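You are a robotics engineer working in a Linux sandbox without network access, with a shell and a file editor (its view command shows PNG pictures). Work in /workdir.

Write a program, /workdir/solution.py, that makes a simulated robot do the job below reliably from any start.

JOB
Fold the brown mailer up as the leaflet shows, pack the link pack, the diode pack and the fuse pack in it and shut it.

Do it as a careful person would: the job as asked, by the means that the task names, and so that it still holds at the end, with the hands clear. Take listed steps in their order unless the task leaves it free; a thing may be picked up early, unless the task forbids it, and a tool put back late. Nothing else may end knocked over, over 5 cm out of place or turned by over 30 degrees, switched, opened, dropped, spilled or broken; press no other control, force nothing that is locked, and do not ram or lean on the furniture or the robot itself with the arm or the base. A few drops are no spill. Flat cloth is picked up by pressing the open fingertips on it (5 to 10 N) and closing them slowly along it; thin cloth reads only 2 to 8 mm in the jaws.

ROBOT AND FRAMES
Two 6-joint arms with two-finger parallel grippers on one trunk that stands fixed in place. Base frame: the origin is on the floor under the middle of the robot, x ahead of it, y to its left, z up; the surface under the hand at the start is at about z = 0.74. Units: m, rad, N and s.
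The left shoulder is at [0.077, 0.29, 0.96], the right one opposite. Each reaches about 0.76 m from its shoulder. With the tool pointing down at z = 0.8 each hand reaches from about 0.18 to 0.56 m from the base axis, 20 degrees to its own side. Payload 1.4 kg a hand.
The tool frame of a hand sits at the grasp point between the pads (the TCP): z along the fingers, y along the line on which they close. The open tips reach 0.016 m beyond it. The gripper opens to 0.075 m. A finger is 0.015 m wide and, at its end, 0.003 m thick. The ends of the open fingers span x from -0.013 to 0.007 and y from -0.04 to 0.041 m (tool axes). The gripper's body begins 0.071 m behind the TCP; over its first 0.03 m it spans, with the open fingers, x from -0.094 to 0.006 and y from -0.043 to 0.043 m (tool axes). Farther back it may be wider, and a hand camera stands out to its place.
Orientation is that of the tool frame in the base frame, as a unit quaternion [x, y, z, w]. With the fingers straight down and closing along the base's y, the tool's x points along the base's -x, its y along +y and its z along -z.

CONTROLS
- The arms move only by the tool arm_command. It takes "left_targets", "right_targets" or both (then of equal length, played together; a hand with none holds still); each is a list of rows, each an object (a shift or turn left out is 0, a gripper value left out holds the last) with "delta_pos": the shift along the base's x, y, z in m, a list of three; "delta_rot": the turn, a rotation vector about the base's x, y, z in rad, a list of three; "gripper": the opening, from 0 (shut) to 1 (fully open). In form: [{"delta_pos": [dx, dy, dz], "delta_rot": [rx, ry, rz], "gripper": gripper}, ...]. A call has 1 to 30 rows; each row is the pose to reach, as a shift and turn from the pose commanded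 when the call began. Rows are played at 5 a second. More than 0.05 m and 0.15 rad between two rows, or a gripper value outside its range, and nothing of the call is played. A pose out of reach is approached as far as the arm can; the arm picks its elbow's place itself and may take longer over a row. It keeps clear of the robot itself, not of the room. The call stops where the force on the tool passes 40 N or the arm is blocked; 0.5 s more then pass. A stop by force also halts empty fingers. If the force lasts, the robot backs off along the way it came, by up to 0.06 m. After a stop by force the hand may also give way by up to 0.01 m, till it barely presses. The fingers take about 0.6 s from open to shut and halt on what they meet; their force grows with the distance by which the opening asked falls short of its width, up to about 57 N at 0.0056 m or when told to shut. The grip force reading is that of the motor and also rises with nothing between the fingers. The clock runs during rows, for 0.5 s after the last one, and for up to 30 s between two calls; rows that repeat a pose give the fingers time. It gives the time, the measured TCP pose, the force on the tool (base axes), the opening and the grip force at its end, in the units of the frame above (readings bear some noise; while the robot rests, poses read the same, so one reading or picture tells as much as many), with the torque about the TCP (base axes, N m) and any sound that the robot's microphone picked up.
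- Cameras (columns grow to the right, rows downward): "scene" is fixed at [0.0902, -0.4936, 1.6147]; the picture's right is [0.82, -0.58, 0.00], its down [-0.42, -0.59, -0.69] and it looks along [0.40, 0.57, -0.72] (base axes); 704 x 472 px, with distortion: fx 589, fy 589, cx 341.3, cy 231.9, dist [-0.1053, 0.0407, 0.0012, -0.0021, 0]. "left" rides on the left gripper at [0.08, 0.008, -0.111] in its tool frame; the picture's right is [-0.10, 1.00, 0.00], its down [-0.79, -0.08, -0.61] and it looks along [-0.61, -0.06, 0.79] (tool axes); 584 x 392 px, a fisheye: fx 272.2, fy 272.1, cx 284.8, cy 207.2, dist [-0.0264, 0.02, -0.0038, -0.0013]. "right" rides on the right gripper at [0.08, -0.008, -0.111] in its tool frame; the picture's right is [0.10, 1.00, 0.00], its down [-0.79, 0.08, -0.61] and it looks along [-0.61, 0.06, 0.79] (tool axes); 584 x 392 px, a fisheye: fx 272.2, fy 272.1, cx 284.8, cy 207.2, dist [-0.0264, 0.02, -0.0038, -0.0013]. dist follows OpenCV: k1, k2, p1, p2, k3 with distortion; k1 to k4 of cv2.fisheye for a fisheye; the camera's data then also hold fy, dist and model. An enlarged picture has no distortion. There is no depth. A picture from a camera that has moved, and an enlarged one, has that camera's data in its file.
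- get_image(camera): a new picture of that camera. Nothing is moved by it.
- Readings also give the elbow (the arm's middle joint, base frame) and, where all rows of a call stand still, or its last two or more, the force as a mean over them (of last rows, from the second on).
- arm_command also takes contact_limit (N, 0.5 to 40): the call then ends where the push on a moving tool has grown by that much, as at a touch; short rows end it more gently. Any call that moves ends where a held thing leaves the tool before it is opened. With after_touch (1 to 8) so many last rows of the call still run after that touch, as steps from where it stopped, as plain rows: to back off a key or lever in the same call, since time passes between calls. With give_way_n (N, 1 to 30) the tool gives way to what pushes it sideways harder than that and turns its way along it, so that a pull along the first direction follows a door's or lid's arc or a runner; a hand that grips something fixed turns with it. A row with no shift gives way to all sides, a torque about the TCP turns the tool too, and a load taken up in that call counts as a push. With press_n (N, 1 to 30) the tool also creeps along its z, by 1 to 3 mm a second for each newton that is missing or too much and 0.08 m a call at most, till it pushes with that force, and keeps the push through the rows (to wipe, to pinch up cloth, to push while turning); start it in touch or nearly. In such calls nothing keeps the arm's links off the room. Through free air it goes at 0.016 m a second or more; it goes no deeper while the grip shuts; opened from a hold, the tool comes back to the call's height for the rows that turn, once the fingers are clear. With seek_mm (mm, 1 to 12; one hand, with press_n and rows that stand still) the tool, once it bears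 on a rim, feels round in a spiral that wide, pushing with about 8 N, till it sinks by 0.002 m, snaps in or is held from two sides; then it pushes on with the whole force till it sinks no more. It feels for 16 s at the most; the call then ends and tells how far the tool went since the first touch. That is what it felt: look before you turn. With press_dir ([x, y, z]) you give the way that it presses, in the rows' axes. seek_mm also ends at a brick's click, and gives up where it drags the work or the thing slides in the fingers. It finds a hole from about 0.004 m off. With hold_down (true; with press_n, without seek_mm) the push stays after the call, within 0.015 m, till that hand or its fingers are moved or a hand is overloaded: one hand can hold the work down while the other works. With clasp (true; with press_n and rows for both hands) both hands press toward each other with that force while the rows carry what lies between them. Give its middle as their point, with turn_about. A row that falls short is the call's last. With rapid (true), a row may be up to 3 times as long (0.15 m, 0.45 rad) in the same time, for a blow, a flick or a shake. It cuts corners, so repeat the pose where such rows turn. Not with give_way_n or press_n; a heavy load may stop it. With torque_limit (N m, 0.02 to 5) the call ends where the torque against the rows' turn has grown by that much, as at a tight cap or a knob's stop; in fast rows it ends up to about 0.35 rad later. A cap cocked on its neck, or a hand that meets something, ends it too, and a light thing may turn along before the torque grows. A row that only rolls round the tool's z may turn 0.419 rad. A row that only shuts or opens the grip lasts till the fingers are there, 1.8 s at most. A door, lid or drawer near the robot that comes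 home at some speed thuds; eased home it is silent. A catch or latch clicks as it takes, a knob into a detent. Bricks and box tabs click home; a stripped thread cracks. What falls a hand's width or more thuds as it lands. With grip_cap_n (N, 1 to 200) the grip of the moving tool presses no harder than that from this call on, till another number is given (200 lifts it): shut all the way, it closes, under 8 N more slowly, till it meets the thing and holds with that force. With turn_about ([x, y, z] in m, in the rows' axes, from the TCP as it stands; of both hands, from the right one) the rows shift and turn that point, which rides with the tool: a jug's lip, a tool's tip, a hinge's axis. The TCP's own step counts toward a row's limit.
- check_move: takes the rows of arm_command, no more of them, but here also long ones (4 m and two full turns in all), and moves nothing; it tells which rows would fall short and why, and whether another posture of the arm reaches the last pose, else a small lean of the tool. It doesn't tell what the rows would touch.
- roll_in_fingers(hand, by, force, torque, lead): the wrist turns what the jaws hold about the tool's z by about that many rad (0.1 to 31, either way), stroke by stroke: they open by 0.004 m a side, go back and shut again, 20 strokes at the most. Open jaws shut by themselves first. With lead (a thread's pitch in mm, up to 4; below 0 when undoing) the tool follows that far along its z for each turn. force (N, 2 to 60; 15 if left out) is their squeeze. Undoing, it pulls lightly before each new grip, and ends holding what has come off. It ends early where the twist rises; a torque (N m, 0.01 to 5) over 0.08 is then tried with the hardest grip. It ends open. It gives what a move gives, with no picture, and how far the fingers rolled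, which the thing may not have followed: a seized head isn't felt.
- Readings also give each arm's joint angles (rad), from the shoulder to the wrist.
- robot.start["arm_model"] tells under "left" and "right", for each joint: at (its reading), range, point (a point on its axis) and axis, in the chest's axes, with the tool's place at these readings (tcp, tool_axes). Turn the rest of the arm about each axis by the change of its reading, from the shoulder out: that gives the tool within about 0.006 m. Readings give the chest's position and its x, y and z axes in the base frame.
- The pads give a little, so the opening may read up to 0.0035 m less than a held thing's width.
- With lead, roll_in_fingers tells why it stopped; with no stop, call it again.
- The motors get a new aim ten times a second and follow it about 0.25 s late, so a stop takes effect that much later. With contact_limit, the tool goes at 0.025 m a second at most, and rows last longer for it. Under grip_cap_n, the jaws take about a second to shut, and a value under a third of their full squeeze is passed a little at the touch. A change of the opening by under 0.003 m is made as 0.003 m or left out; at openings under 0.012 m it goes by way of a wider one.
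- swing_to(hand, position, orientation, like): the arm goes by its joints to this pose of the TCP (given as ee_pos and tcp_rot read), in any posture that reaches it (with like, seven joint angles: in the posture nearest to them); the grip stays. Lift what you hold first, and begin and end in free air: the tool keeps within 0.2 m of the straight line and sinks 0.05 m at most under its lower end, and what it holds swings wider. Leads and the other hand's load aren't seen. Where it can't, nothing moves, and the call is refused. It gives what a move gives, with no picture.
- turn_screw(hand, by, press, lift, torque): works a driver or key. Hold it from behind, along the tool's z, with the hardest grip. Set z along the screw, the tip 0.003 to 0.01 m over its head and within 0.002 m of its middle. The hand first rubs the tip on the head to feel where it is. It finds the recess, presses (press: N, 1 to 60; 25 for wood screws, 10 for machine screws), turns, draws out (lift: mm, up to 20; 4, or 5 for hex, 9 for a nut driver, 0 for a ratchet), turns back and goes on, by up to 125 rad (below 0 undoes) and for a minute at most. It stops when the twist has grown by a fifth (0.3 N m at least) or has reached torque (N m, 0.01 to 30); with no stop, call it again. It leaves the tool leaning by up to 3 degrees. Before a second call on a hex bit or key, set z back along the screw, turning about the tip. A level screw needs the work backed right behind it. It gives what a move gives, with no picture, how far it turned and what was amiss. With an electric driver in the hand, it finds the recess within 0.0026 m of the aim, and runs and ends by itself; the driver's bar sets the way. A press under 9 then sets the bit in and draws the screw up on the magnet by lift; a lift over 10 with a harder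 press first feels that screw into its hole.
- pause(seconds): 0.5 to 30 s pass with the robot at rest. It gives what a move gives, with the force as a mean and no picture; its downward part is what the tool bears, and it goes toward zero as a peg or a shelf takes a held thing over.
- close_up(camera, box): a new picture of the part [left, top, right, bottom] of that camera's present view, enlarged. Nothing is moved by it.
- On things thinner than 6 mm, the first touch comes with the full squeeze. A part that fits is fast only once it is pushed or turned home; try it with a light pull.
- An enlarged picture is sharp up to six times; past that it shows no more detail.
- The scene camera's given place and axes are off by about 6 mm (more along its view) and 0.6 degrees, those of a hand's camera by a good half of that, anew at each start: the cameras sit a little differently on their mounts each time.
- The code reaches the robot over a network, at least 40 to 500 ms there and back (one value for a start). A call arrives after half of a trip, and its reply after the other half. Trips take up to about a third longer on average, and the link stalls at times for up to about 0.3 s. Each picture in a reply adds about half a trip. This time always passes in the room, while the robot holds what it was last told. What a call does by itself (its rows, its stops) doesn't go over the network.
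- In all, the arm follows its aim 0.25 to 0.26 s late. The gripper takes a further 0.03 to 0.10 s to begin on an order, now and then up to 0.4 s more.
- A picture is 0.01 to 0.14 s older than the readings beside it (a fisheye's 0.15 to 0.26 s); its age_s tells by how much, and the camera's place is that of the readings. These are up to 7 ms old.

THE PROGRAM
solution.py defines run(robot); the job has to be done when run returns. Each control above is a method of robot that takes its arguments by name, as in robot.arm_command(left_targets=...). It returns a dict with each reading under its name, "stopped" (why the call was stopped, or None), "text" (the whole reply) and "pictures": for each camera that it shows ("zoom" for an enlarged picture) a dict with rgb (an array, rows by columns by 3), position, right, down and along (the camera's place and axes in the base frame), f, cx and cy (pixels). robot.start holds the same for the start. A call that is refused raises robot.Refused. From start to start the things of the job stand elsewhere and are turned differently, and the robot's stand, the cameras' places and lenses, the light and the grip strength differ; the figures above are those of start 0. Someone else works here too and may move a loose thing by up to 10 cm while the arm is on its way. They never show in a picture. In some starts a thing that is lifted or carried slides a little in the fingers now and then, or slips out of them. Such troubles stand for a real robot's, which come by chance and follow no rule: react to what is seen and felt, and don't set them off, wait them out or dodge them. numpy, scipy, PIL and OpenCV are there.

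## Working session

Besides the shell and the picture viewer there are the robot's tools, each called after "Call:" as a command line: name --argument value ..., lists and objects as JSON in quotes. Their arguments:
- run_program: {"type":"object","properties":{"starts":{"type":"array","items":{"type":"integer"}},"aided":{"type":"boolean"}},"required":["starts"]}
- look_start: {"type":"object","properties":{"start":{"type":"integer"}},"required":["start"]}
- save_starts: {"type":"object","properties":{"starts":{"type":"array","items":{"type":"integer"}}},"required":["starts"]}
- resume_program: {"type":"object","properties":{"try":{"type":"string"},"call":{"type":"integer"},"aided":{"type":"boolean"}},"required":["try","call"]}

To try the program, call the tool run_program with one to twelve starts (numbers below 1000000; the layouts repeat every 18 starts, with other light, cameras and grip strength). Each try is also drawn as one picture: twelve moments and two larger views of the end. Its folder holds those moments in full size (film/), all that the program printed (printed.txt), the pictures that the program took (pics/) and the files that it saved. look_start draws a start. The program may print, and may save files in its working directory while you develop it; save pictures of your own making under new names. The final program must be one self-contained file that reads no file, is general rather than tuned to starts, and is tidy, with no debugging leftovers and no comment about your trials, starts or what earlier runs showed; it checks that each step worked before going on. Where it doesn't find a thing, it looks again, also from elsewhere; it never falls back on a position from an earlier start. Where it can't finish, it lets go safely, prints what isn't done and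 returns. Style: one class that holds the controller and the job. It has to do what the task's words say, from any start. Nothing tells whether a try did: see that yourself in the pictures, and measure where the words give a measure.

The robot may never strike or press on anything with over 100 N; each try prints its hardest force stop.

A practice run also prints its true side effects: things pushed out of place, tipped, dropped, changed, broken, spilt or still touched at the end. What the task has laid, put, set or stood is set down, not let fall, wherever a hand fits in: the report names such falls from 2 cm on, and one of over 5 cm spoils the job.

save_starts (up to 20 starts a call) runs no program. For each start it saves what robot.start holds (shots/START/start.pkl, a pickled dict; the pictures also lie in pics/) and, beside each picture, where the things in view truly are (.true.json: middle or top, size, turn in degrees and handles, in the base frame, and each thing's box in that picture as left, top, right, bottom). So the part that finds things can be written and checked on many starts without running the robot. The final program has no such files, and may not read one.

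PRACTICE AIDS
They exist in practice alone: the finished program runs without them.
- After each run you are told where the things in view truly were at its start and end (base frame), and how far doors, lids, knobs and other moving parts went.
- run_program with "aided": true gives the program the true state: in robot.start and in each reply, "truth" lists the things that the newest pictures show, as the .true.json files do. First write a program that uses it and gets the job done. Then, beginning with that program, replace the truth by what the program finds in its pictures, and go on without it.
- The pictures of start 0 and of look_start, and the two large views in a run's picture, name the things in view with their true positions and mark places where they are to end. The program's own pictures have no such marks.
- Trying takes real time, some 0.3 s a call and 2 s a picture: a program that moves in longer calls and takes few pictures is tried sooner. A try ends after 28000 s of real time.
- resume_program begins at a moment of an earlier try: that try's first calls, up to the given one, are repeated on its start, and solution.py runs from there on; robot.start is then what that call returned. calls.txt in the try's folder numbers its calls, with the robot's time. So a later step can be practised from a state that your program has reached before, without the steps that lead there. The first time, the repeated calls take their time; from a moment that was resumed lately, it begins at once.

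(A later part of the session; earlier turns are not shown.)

```bash
cd /workdir; python3 dev/lg.py 083_start135 3 12 | sed -e 's/\[[a-z]*([-0-9,]*)[-0-9,]*\] *//g' | cut -c1-190 | awk '/^== 3/,/^== 4/; /^== 10/,0' | head -120
```

```text
== 3 lift the left flap call 61 t 96
62 pinch_up L(-9,210,44)e(-1,1,-2)g75f[-4,2,2] box(0,1)-0
63 pinch_up L(-13,211,11)e(-5,1,-3)g75f[2,1,2]
64 pinch_up L(-11,210,4)e(-3,1,-1)g74f[0,2,18]
65 pinch_up L(-12,210,-0)e(-1,0,-2)g74f[1,-2,14]
66 pinch_up L(-13,210,-1)e(-2,4,-2)g65f[-2,3,21] box(-1,4)-0
67 pinch_up L(-12,209,3)e(-1,4,-3)g63f[-2,4,19] li=7
68 pinch_up L(-14,196,22)e(-3,3,-5)g59f[-3,6,19] li=50
69 pinch_up L(-9,205,66)e(2,-2,2)g74f[-2,-1,-3] box(1,2)1 li=21
LOC v27 [0.374 0.053 1.17 ] 0.2s 0.98 off(0,1)0.1 li=21/18
== 4 lift the right flap call 71 t 119
== 10 fold the left back ear call 167 t 357
168 grip_from_side R(68,141,183)e(2,3,-4)g54f[-8,-1,0]
169 grip_from_side R(67,83,107)e(1,-0,1)g54f[0,0,4]
170 grip R(64,82,106)e(-2,-1,0)g2.3f[0,2,6] box(3,0)1 back=86 lid=3 rw=4
171 take_hold R(57,86,102)e(-2,3,-5)g2.3f[6,-1,12] L(61,84,101)e(-0,-1,2)g2.3f[5,4,-2] box(3,0)0 back=89 lid=1
172 release L(58,134,179)e(-3,-4,-2)g35f[0,-1,-3] lw=-1
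LOC v40 [0.384 0.053 0.628] 0.1s 0.94 off(0,1)-0.3 rbe=91/86 rw=3/7
175 steady R(63,85,101)e(4,2,-6)g2.3f[-1,-2,18] box(0,1)-0 back=82 lid=7
176 grip_front L(-61,61,98)e(-4,-1,-6)g34f[-4,2,0]
177 grip_front L(-63,59,39)e(-6,-3,-5)g34f[1,1,2] rw=2
178 grip L(-59,58,39)e(-2,-4,-5)g2.5f[1,1,4] box(-1,0)1 front=89
179 shift_tray L(-49,61,39)e(-11,-3,-5)g2.5f[-9,0,3] R(69,85,104)e(-8,3,-2)g2.3f[-5,2,5] box(2,0)-1 front=92 back=80
180 steady R(51,89,100)e(-8,6,-7)g2.2f[7,1,14] box(-13,-1)-2
181 release L(-67,54,121)e(-3,-6,3)g35f[0,0,-3] front=88
LOC v41 [ 0.386  0.055 -1.366] 0.1s 1.00 off(1,-2)-0.3 lid=7/3 rbe=91/87 rw=1/4
184 steady R(56,87,101)e(-3,4,-6)g2.2f[7,0,13] box(1,-2)-0 back=86 lid=3
185 fold_back_ear L(75,170,59)e(-4,-2,-5)g0.0f[-8,-2,1]
186 fold_back_ear L(86,127,11)e(-3,-0,-3)g0.0f[0,1,2]
188 fold_back_ear L(33,69,17)e(1,-2,-0)g0.0f[-1,2,4] box(-1,-2)1 lbe=148
189 fold_back_ear L(25,167,78)e(0,-3,1)g0.0f[0,-2,-3] lbe=84
LOC v42 [ 0.384  0.051 -0.961] 0.3s 0.97 off(2,3)0.3
192 steady R(56,83,101)e(-3,-0,-6)g2.3f[5,-5,13] box(2,3)0
== 11 fold the left front ear call 192 t 412
193 fold_front_ear L(-64,129,95)e(-4,-2,-6)g54f[-4,3,-1]
194 fold_front_ear L(-63,129,36)e(-3,-2,-4)g54f[1,1,2]
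195 fold_front_ear L(-48,122,38)e(4,-6,-4)g2.0f[-5,0,0] box(-2,2)0 front=84 lfe=32
196 grip L(-46,122,37)e(-4,-4,-5)g2.1f[-6,2,0] front=86
198 fold_front_ear L(-45,78,39)e(-2,4,-3)g2.3f[4,1,-3] box(-2,2)-1 tilt1 lfe=143
199 fold_front_ear L(-29,98,88)e(-1,-3,-0)g19f[-1,0,-3] box(-3,1)-1 tilt1 lfe=83
LOC v43 [ 0.379  0.051 -1.561] 0.1s 0.96 off(1,1)-0.1
202 steady R(56,86,101)e(-3,3,-6)g2.3f[5,-1,13] box(1,1)-0
== 12 roll in the left side call 202 t 438
203 steady R(65,85,101)e(4,2,-6)g2.3f[-1,1,18] box(2,1)-0 back=80 lid=10
204 push_flap L(-1,236,50)e(-3,-3,-5)g0.0f[-4,-2,0]
205 push_flap L(-4,240,3)e(-6,-4,-3)g0.0f[0,0,4] lt=-5 li=5
206 push_flap L(9,135,100)e(-6,-8,1)g20f[5,2,-1] box(2,2)-0 lt=-2 li=15
207 push_flap L(9,96,71)e(-12,-7,-10)g75f[0,2,4]
208 steady R(58,86,101)e(-1,3,-6)g2.2f[7,-1,13] back=85 lid=5
209 push_flap L(9,85,54)e(-12,0,-15)g48f[0,2,3]
210 push_flap L(7,84,45)e(-14,-1,-14)g42f[-4,1,2] box(1,2)-0 lfe=85
211 lock_side L(12,84,32)e(-9,-7,-9)g30f[-3,3,2] front=84 lfe=89 lbe=93
212 lock_side L(16,87,26)e(-5,-9,-5)g18f[-3,3,3] lfe=92 lbe=96
213 lock_side L(18,99,21)e(-3,-1,-5)g2.7f[-4,3,2] lfe=90 lbe=90
RECOVER the inner wall did not come down inside the ears
214 steady R(59,86,101)e(-1,3,-6)g2.3f[6,0,13]
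215 withdraw L(-10,97,113)e(-1,-2,3)g24f[2,2,-3] lfe=83 lbe=84
LOC v44 [ 0.38   0.052 -2.113] 0.2s 0.99 off(0,1)0.4 li=15/17 rw=2/-1
218 steady R(57,87,101)e(-1,4,-6)g2.3f[5,-1,14] box(0,1)0
219 fold_back_ear L(76,171,59)e(-3,-1,-5)g0.0f[-8,-3,2]
220 fold_back_ear L(87,125,11)e(-2,-2,-2)g0.0f[1,1,2] box(1,1)-1
222 fold_back_ear L(45,65,20)e(9,-3,3)g0.0f[-2,1,4] lbe=166
223 fold_back_ear L(25,167,77)e(1,-3,-0)g0.0f[0,-3,-3] lbe=96
LOC v45 [ 0.38   0.051 -2.865] 0.3s 0.97 off(0,2)0.2 rw=2/-2
226 steady R(56,86,101)e(-2,3,-6)g2.3f[6,-2,12] box(1,2)0
227 grip_from_side L(54,177,194)e(-3,-4,-7)g55f[-7,-2,-1] front=82
228 grip_from_side L(54,123,119)e(-3,-3,-2)g55f[6,3,-1] back=87
229 grip L(58,123,119)e(1,-3,-2)g2.1f[6,3,1] box(-0,1)1 lid=3 lw=2
230 bend_wing_back L(72,122,119)e(7,-3,-2)g2.1f[-8,-1,0] box(2,2)-1 lw=-10
231 release L(71,173,197)e(-1,-4,-2)g35f[0,-1,-2] lw=-1
LOC v46 [ 0.38   0.051 -4.076] 0.3s 0.98 off(2,2)0.4 lw=-1/-9! rw=2/-3
234 steady R(55,86,101)e(-3,3,-6)g2.2f[6,-2,13] box(2,2)0
235 steady R(64,85,101)e(4,2,-6)g2.2f[0,0,19] back=81 lid=8
236 push_flap L(-1,239,42)e(-4,-3,-4)g0.0f[-5,-3,1]
237 push_flap L(-4,240,1)e(-7,-6,5)g0.0f[0,1,9] lt=-5 li=5
238 push_flap L(7,134,101)e(-7,-9,2)g20f[5,1,0] box(2,2)-1 lt=-2 li=14
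239 push_flap L(9,97,72)e(-12,-6,-10)g75f[1,1,3]
240 steady R(57,86,100)e(-1,3,-7)g2.2f[5,-1,13] back=86 lid=4
241 push_flap L(8,86,54)e(-13,1,-15)g51f[1,2,3]
242 push_flap L(7,84,45)e(-14,-2,-13)g42f[-2,3,5] lfe=85
243 lock_side L(12,83,33)e(-9,-8,-7)g30f[-4,3,2] lfe=90
244 lock_side L(16,86,27)e(-5,-9,-5)g18f[-5,3,2] lfe=93 lbe=98
245 lock_side L(17,99,21)e(-4,-1,-5)g2.6f[-3,3,2] lfe=90 lbe=91
RECOVER the inner wall did not come down inside the ears
246 steady R(55,86,100)e(-3,3,-7)g2.3f[5,-1,14]
247 withdraw L(-10,94,113)e(0,-3,3)g24f[0,3,-4] lfe=83
LOC v47 [ 0.381  0.052 -4.867] 0.3s 0.99 off(1,1)0.2 li=14/17 lw=-1/-10! rbe=91/94 rw=2/-3
250 steady R(57,87,101)e(-1,4,-6)g2.3f[6,-2,14] box(1,1)0
251 grip_front L(-60,60,97)e(-4,-2,-7)g34f[-5,2,0] front=80
252 grip_front L(-61,59,40)e(-5,-3,-4)g34f[1,1,3]
253 grip L(-57,58,40)e(-2,-4,-4)g2.5f[0,2,4] box(-1,0)0 front=90
254 shift_tray L(-46,61,40)e(-7,-1,-4)g2.5f[-9,1,3] R(83,80,103)e(-4,7,-4)g2.2f[-5,1,6] box(8,2)2 front=92 back=77 lid=8
255 steady R(52,91,100)e(-6,8,-7)g2.3f[7,-1,13] box(-11,-1)-3
256 release L(-60,59,121)e(0,-2,1)g34f[0,2,-3] box(-12,-2)-3 front=88
LOC v48 [ 0.388  0.053 -2.91 ] 0.1s 0.99 off(0,-0)0.2 lw=-1/-10! rbe=91/94 rw=0/-3
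259 steady R(53,87,101)e(-5,4,-6)g2.2f[7,0,13] box(0,-0)0 back=89 lid=1
260 fold_back_ear L(76,170,59)e(-3,-2,-5)g0.0f[-8,-3,1]
261 fold_back_ear L(88,126,12)e(-1,-2,-2)g0.0f[0,2,3] box(0,1)0
263 fold_back_ear L(44,65,20)e(8,-3,3)g0.0f[-4,2,4] lfe=86 lbe=166
264 fold_back_ear L(25,167,77)e(0,-3,-0)g0.0f[0,-2,-3] lfe=83 lbe=99
LOC v49 [ 0.387  0.052 -3.407] 0.3s 0.97 off(1,2)0.7 lid=1/5 lw=-1/-11! rbe=91/95 rw=2/-3
267 steady R(54,85,101)e(-6,2,-6)g2.3f[6,-3,14] box(1,2)-0
268 grip_from_side L(58,178,196)e(1,-3,-5)g55f[-8,-3,-2] front=85
269 grip_from_side L(55,122,120)e(-2,-4,-1)g55f[6,3,-2]
270 grip L(58,122,120)e(1,-4,-1)g2.1f[5,3,0] box(0,1)1 lw=2
271 bend_wing_back L(71,121,120)e(7,-5,-1)g2.1f[-8,-2,0] box(2,2)-1 back=87 lw=-9
272 release L(70,172,199)e(-1,-3,-1)g35f[0,0,-4] lw=-1
LOC v50 [ 0.388  0.053 -4.758] 0.2s 0.98 off(0,1)0.1 lid=2/6 lw=-1/-10! rbe=91/95 rw=2/-4
275 steady R(55,86,101)e(-4,3,-6)g2.2f[6,-2,14] box(1,1)0
276 steady R(63,86,100)e(1,3,-7)g2.3f[-1,1,19] back=81 lid=9
277 push_flap L(-2,237,40)e(-5,-4,-4)g0.0f[-5,-2,1]
278 push_flap L(-5,241,1)e(-7,-6,6)g0.0f[0,1,10] lt=-4 li=5
279 push_flap L(8,135,100)e(-7,-8,1)g20f[6,2,-1] lt=-2 li=14
280 push_flap L(10,99,73)e(-11,-4,-9)g75f[0,2,2]
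281 steady R(58,86,100)e(-2,3,-7)g2.2f[6,-2,14] back=84 lid=5
282 push_flap L(8,85,56)e(-13,-1,-13)g48f[0,2,3]
283 push_flap L(13,83,51)e(-8,-2,-7)g42f[-3,2,4] front=89 lfe=85
284 lock_side L(20,80,40)e(-1,-11,-0)g29f[-3,3,4] front=92 lfe=91
285 lock_side L(23,83,33)e(2,-12,2)g17f[-3,2,3] lfe=89 lbe=102
286 lock_side L(26,99,27)e(5,-1,1)g2.5f[-4,3,4] lfe=82 lbe=91
```

View /workdir/runs/083_start135/film.png

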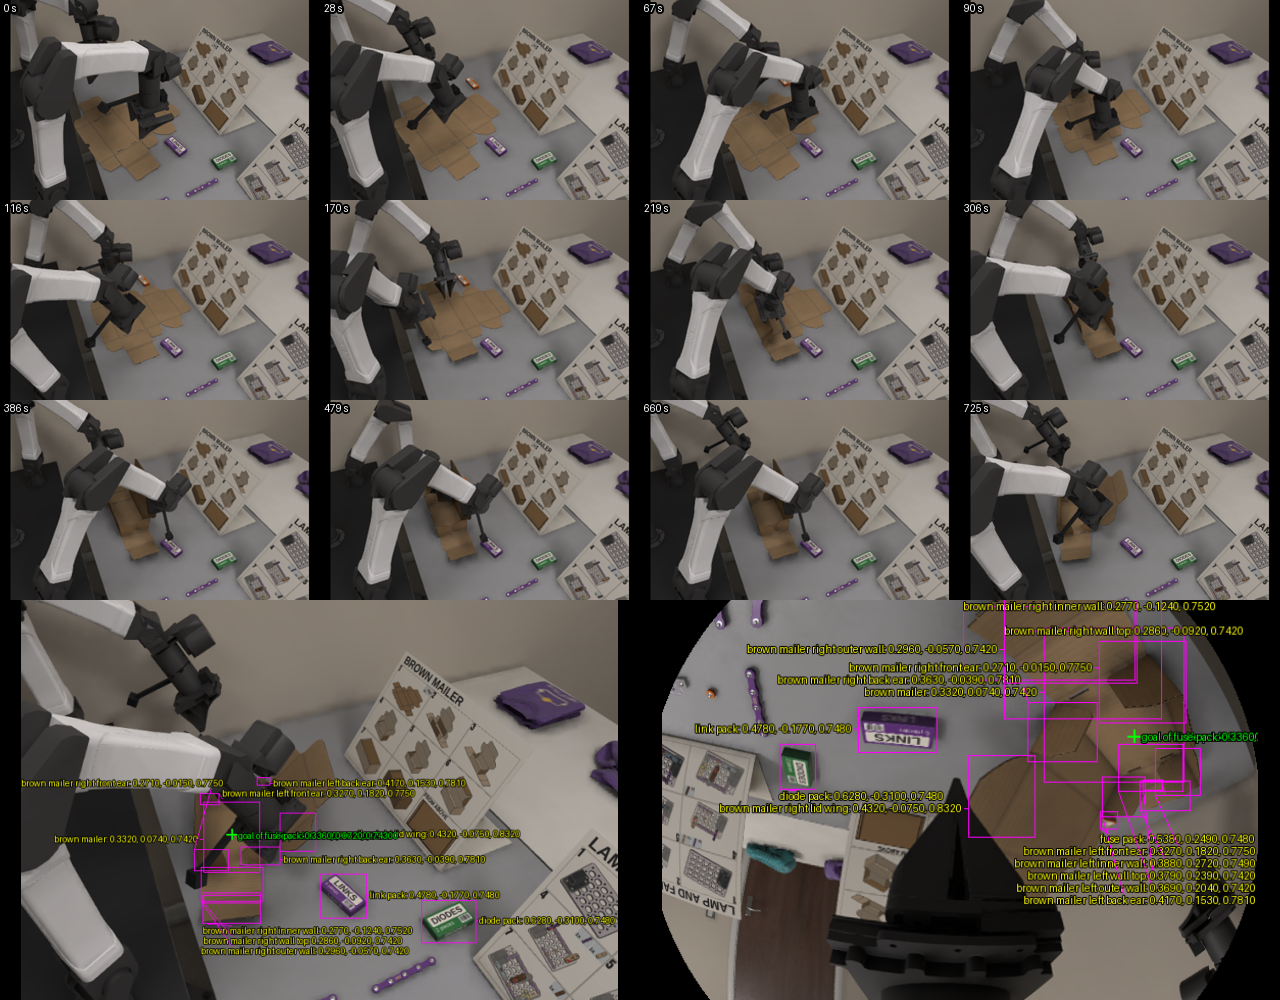

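```bash
cd /workdir; for r in runs/082_* runs/083_*; do b=$(basename $r); python3 dev/lg.py $b 12 13 | sed -e 's/\[[a-z]*([-0-9,]*)[-0-9,]*\] *//g' | grep -E "push_flap [LR]\([-0-9]*,2[2-5][0-9],[-0-9]?[0-9]\)" | grep -E ",[-0-9]\)|,1[0-9]\)" | head -2 | awk -v b=$b '{sub(/g0.*/,"",$3); printf "%s %s %s | ", $3,$4,$5} END {print b}'; done; grep -B3 -h "STOP stopped.*40 N\|passed its limit" runs/08[123]_*/log.txt | grep -v "TEXT\|RECOVER" | sed -e 's/\[[a-z]*([-0-9,]*)[-0-9,]*\] *//g' | cut -c1-130; grep -h " rest " runs/083_start135/log.txt | sed -e 's/\[[a-z]*([-0-9,]*)[-0-9,]*\] *//g' | grep "L(" | cut -c1-90 | head -24
```

```text
L(1,244,2)e(-2,-0,-1)   | R(2,241,3)e(-1,-3,-1)   | 082_start108
L(1,243,3)e(-2,-1,-1)   | 082_start114
L(-1,242,2)e(-3,-2,-4)   | R(3,246,0)e(0,1,0)   | 082_start115
L(1,243,2)e(-1,-1,-1)   | R(6,241,4)e(4,-4,0)   | 082_start116
082_start118
L(-0,245,1)e(-3,-0,-1) box(2,-2)-0  | R(0,242,3)e(-2,-2,-1)   | 082_start119
L(-0,243,2)e(-3,-1,-2)   | R(-3,247,1)e(-6,3,-2)   | 082_start120
L(2,244,4)e(-1,-0,-0)   | R(-2,246,1)e(-4,2,-2)   | 082_start121
R(-3,250,1)e(-5,6,-2)   | 082_start122
L(2,244,5)e(-0,1,-0)   | R(-2,244,1)e(-4,0,-2)   | 082_start123
L(1,245,4)e(-1,1,0)   | R(-1,246,1)e(-4,2,-2)   | 082_start124
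L(0,244,2)e(-2,-0,-1)   | R(2,243,2)e(-1,-1,-1)   | 082_start125
R(-1,245,1)e(-4,2,-3)   | 083_start127
L(0,247,3)e(-2,2,-0)   | R(-6,249,1)e(-9,5,-2)   | 083_start128
L(1,243,3)e(-1,-1,-1)   | R(-1,244,3)e(-4,0,-2)   | 083_start129
L(1,244,2)e(-2,0,-1)   | R(0,245,2)e(-2,1,-2)   | 083_start130
L(-3,246,1)e(-6,1,-1)   | 083_start131
L(2,243,5)e(-1,-1,-0)   | R(2,243,3)e(-1,-1,-1)   | 083_start132
L(1,244,3)e(-2,-0,-2)   | R(-0,243,54)e(-2,4,0)   | 083_start133
L(-4,240,3)e(-6,-4,-3) lt=-5 li=5 | L(-4,240,1)e(-7,-6,5) lt=-5 li=5 | 083_start135
L(0,244,2)e(-2,-1,-1)   | R(-2,246,1)e(-5,2,-3)   | 083_start136
L(1,244,3)e(-2,-0,-2)   | R(-1,243,1)e(-3,-2,-2)   | 083_start138
L(1,244,1)e(-1,-1,-1)   | R(-2,248,0)e(-5,4,-2)   | 083_start139
L(-1,244,1)e(-3,-1,-2)   | R(-3,246,1)e(-6,2,-2)   | 083_start143
  54 t94 pinch_up L(-14,211,11)e(-6,2,-3)g75.0f[0,1,2] box(0,-0)1 lt=1
  55 t96 pinch_up L(-12,211,4)e(-4,1,-2)g74.6f[-1,2,18] box(0,-0)1 
  56 t98 pinch_up L(-13,211,1)e(-0,1,-1)g74.9f[2,-1,15] box(0,-0)1 
  57 t100 pinch_up L(-11,209,1)e(0,0,0)g65.3f[0,1,4] box(-1,3)1  STOP stopped in row 4 (left hand): the force on the tool passed i
--
  378 t859 rest R(-51,208,143)e(-1,-2,3)g0.0f[4,-4,2] box(49,26)24 lid=-1 lfe=90 lbe=90 lo=90 lt=89 li=90 rfe=90 rt=90
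  pack diode pack [0.444 0.124 9.   ] true (array([0.448, 0.109, 0.751]), -156.0, 0, '(7,2,11)')
  slide diode pack [0.444 0.124 9.   ] left [0.    0.176]
  379 t862 hover L(472,124,120)e(0,0,0)g0.0f[-2,0,-3] box(98,-56)5 front=90 back=90 lid=-2 tuck=-2 lfe=90 lbe=90 lo=90 lt=89 li=90
--
  83 t141 pinch_up R(-92,61,13)e(-2,1,-1)g74.5f[0,0,3] box(2,1)-0 lt=-1 li=21 rt=-1 ri=21
  84 t143 pinch_up R(-92,62,5)e(-2,2,-1)g74.3f[-1,0,19] box(2,1)-0 lt=-1 li=21 rt=-1 ri=21
  85 t145 pinch_up R(-92,63,3)e(1,2,1)g74.3f[5,-2,10] box(2,1)-0 lt=-1 li=21 rt=-1 ri=21
  86 t146 pinch_up R(-90,64,2)e(0,0,0)g64.7f[-2,1,5] box(0,1)-0 lt=-1 li=21 rt=-1 ri=21 STOP stopped in row 4 (right hand): the fo
--
  137 t260 raise_front R(-95,61,79)e(-2,1,-3)g74.6f[0,1,3] L(39,46,60)e(-1,1,-3)g22.0f[-6,1,1] box(1,1)0 front=19 li=22
  138 t264 pin L(30,50,-3)e(-10,5,-6)g21.8f[-2,2,29] box(1,1)0 front=19 li=22
  139 t266 raise_front R(-95,60,19)e(-2,0,-3)g74.6f[1,0,4] box(1,1)0 front=19 rt=1
  140 t267 raise_front R(-82,56,25)e(0,0,0)g66.4f[0,-1,0] box(2,1)0 front=20 rt=1 STOP stopped in row 4 (left hand): the force on 
--
  pack link pack [ 0.355 -0.211  3.   ] true (array([ 0.356, -0.21 ,  0.748]), 3.0, 0, '(-29,-267,8)')
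  252 t528 hover R(353,217,71)e(-5,6,-6)g74.9f[0,1,4] box(1,-2)0 lfe=90 lo=90 lt=88 li=91 rfe=90 rt=89
  pack link pack [ 0.358 -0.211  0.   ] true (array([ 0.356, -0.21 ,  0.748]), 3.0, 0, '(-29,-267,8)')
  254 t531 carry R(354,217,2)e(0,0,0)g74.9f[-2,1,3] box(1,-2)0 lfe=90 lo=90 lt=88 li=91 rfe=90 STOP stopped in row 7 (right hand):
--
  247 t513 lock_side R(25,91,44)e(4,-0,3)g27.1f[-4,7,5] box(0,-0)-0 lid=-2 lbe=90 lt=89 li=90 rfe=90 rbe=90 ro=90 rt=10 ri=133 rw=
  248 t514 lock_side R(26,94,40)e(5,-2,8)g18.2f[-5,6,6] box(0,-0)-0 lid=-2 lbe=90 lt=89 li=90 rfe=90 rbe=90 ro=90 rt=22 ri=136 rw=
  249 t516 lock_side R(25,95,38)e(4,-5,12)g16.2f[-5,5,8] box(0,-0)-0 lid=-2 lbe=90 lt=89 li=90 rfe=90 rbe=90 ro=90 rt=32 ri=132 rw
  250 t518 lock_side R(28,97,20)e(0,0,0)g14.9f[-2,3,5] box(0,-0)-0 lid=-2 lbe=90 lt=89 li=90 rfe=90 rbe=90 ro=90 rt=48 ri=124 rw=-
--
  92 t170 raise_front R(-94,62,77)e(-1,3,-5)g74.7f[0,1,4] L(41,49,60)e(1,4,-3)g22.0f[-6,3,0] box(1,1)-0 front=18 li=21 rt=-1
  93 t173 pin L(31,51,-2)e(-9,6,-5)g21.9f[1,2,30] box(1,1)-0 front=18 li=21
  94 t176 raise_front R(-95,60,18)e(-2,1,-3)g74.7f[1,0,3] box(1,1)-0 front=18 li=21 rt=-1
  95 t177 raise_front R(-84,58,21)e(0,0,0)g66.2f[0,0,1] box(2,1)-0 front=20 li=21 rt=-1 STOP stopped in row 4 (left hand): the for
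  39 t65 rest L(-48,209,144)e(2,-1,4)g0.0f[5,-1,1] box(0,0)-0 
  48 t82 rest L(-48,209,146)e(2,-1,6)g0.0f[5,-2,2] R(-48,208,146)e(2,-2,6)g0.0f[4,-3,1] bo
  59 t96 rest L(-47,210,145)e(3,0,5)g0.0f[5,-2,2] R(-47,209,145)e(3,-1,5)g0.0f[4,-3,2] box
  70 t119 rest L(-48,208,145)e(2,-2,5)g38.9f[4,-2,1] box(1,2)1 li=21
  98 t187 rest L(-55,216,137)e(-5,6,-3)g0.0f[4,-2,1] R(-48,212,143)e(2,2,3)g21.2f[-1,0,-4]
  99 t189 rest L(-49,208,143)e(1,-2,3)g0.0f[5,2,1] box(4,1)1 li=21 rt=-1 ri=21
  112 t228 rest L(-50,208,143)e(0,-2,3)g0.0f[4,-1,2] R(-47,212,143)e(3,2,3)g0.0f[0,0,-4] b
  131 t270 rest L(-50,209,142)e(-0,-1,2)g0.0f[4,2,1] box(3,1)2 lid=4 lfe=-13 li=21 rfe=-13
  173 t372 rest L(-50,209,143)e(-0,-1,3)g0.0f[4,0,1] box(3,0)0 back=90 lfe=-13 li=21 lw=-1
  182 t390 rest L(-51,207,142)e(-1,-3,2)g0.0f[2,-1,0] box(-13,-1)-2 back=80 lid=7 lfe=-13 
  190 t411 rest L(-50,207,143)e(-0,-3,3)g0.0f[3,1,0] box(-1,-2)1 back=87 lid=3 lfe=-13 li=
  200 t436 rest L(-50,205,143)e(0,-5,3)g0.0f[4,-2,0] box(-3,1)-1 tilt1 back=85 lid=4 li=21
  216 t466 rest L(-54,206,140)e(-4,-4,0)g0.0f[1,-2,-3] box(1,2)-0 back=85 lid=5 li=15 lw=-
  224 t486 rest L(-50,208,141)e(0,-2,1)g0.0f[5,1,1] box(0,1)-1 back=86 lid=4 li=15 lw=-1 r
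  232 t504 rest L(-50,208,143)e(0,-2,3)g0.0f[4,2,1] box(2,2)-1 back=87 lid=3 li=15 lw=-1 r
  248 t533 rest L(-53,207,143)e(-3,-3,3)g0.0f[-1,-2,-4] box(2,2)-1 back=86 lid=4 li=14 lw=
  257 t552 rest L(-51,206,144)e(-1,-4,4)g0.0f[4,-2,1] box(-12,-2)-3 back=78 lid=8 li=14 lw
  265 t572 rest L(-50,208,142)e(-0,-2,2)g0.0f[5,1,0] box(0,1)0 back=88 lid=1 li=14 lw=-1 r
  273 t590 rest L(-50,208,143)e(-0,-2,3)g0.0f[5,1,1] box(1,2)-1 back=87 lid=2 li=14 lw=-1 
  289 t620 rest L(-51,206,141)e(-1,-4,1)g0.0f[1,-2,-3] box(1,1)-1 back=85 lid=5 lfe=76 lw=
  298 t639 rest L(-50,206,142)e(0,-4,2)g0.0f[4,-1,1] box(-9,-1)-3 back=80 lid=7 lfe=76 li=
  306 t659 rest L(-49,207,144)e(1,-3,4)g0.0f[5,0,0] box(1,0)-0 back=86 lid=3 li=14 lw=-1 r
  314 t677 rest L(-49,208,141)e(1,-2,1)g0.0f[5,1,0] box(-1,1)-1 back=85 lid=4 li=14 lw=-1 
  330 t706 rest L(-51,207,142)e(-1,-3,2)g0.0f[1,-2,-3] box(0,1)0 back=86 lid=4 li=13 lw=-1
```

```bash
cd /workdir; f() { python3 dev/lg.py $1 $2 $3 | sed -e 's/\[[a-z]*([-0-9,]*)[-0-9,]*\] *//g' | cut -c1-170; }; f 083_start131 5 5 | head -22; f 083_start138 3 3 | head -22; grep -n RECOVER runs/083_start138/log.txt runs/083_start143/log.txt
```

```text
== 5 lift the front wall call 86 t 142
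87 pinch_up R(-89,63,50)e(2,3,4)g75f[-3,4,1] box(-1,-1)-0
88 pinch_up R(-90,63,18)e(1,3,5)g75f[0,0,2]
89 pinch_up R(-89,67,6)e(1,7,0)g74f[-1,0,16]
90 pinch_up R(-89,69,3)e(1,2,1)g74f[1,-4,6]
91 pinch_up R(-87,71,2)e(0,3,1)g68f[-5,0,13]
92 pinch_up R(-89,70,5)e(-2,2,-1)g67f[-6,0,15] front=6
93 pinch_up R(-57,71,3)e(19,4,-24)g0.6f[-3,0,10] box(-1,-2)-0 front=10
94 pinch_up R(-84,67,70)e(2,-0,7)g75f[0,2,-3] box(2,-4)1
LOC v29 [ 0.337  0.09  -0.821] 0.2s 1.00 off(1,-1)0.0
99 pinch_up R(-92,62,49)e(-2,2,3)g74f[-3,6,1] box(1,-1)0
100 pinch_up R(-93,61,18)e(-3,1,4)g74f[1,0,3]
101 pinch_up R(-93,64,6)e(-2,4,-0)g74f[-1,1,15]
102 pinch_up R(-91,66,3)e(2,1,1)g74f[1,-5,6]
103 pinch_up R(-88,69,1)e(0,5,-0)g64f[-6,1,18] box(-0,-1)0
104 pinch_up R(-90,66,4)e(-2,2,-2)g63f[-5,2,16] front=15
105 pinch_up R(-79,65,23)e(-0,1,-3)g60f[-8,2,18] front=54
106 pinch_up R(-88,61,71)e(2,-3,7)g75f[0,1,-4] front=24
LOC v30 [ 0.338  0.089 -1.05 ] 0.3s 1.00 off(-1,0)0.2
== 3 lift the left flap call 50 t 81
51 pinch_up L(-11,209,44)e(-3,-0,-2)g75f[-4,2,1] box(-1,1)-0
52 pinch_up L(-15,210,12)e(-7,1,-2)g75f[1,1,3]
53 pinch_up L(-14,209,4)e(-6,-0,-2)g74f[0,2,18]
54 pinch_up L(-14,210,0)e(-0,1,-1)g74f[-1,-3,19]
55 pinch_up L(-14,210,-0)e(0,5,-1)g67f[-1,4,22] box(-2,4)-0
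56 pinch_up L(-14,210,5)e(-0,5,-1)g66f[-2,5,14] li=7
57 pinch_up L(-15,181,5)e(-1,-12,-23)g9.9f[-1,4,12] box(0,5)1
58 pinch_up L(-11,206,66)e(3,-0,2)g74f[0,0,-3] box(0,1)1
LOC v23 [0.379 0.068 2.23 ] 0.3s 1.00 off(0,-0)-0.4 li=6/7
61 pinch_up L(-11,210,44)e(-3,0,-2)g75f[-3,2,1] box(0,-0)-0
62 pinch_up L(-13,211,12)e(-5,1,-1)g75f[1,1,3]
63 pinch_up L(-13,209,4)e(-5,0,-2)g74f[0,1,18]
64 pinch_up L(-15,211,0)e(-2,1,-1)g74f[-1,-4,17]
65 pinch_up L(-15,210,0)e(-1,5,-1)g66f[-2,3,20] box(-1,5)-0
66 pinch_up L(-14,209,4)e(-1,4,-2)g66f[-2,6,20] li=14
67 pinch_up L(-14,199,23)e(-1,3,-4)g61f[-2,7,19] box(-2,5)-0 li=52
68 pinch_up L(-10,207,67)e(3,1,3)g74f[-1,0,-3] box(-1,3)-0 li=22
LOC v24 [0.377 0.07  2.353] 0.3s 1.00 off(1,1)-0.5 li=22/20
runs/083_start138/log.txt:357:  RECOVER the flap would not give way
runs/083_start143/log.txt:400:  RECOVER the lid caught on the tray
```

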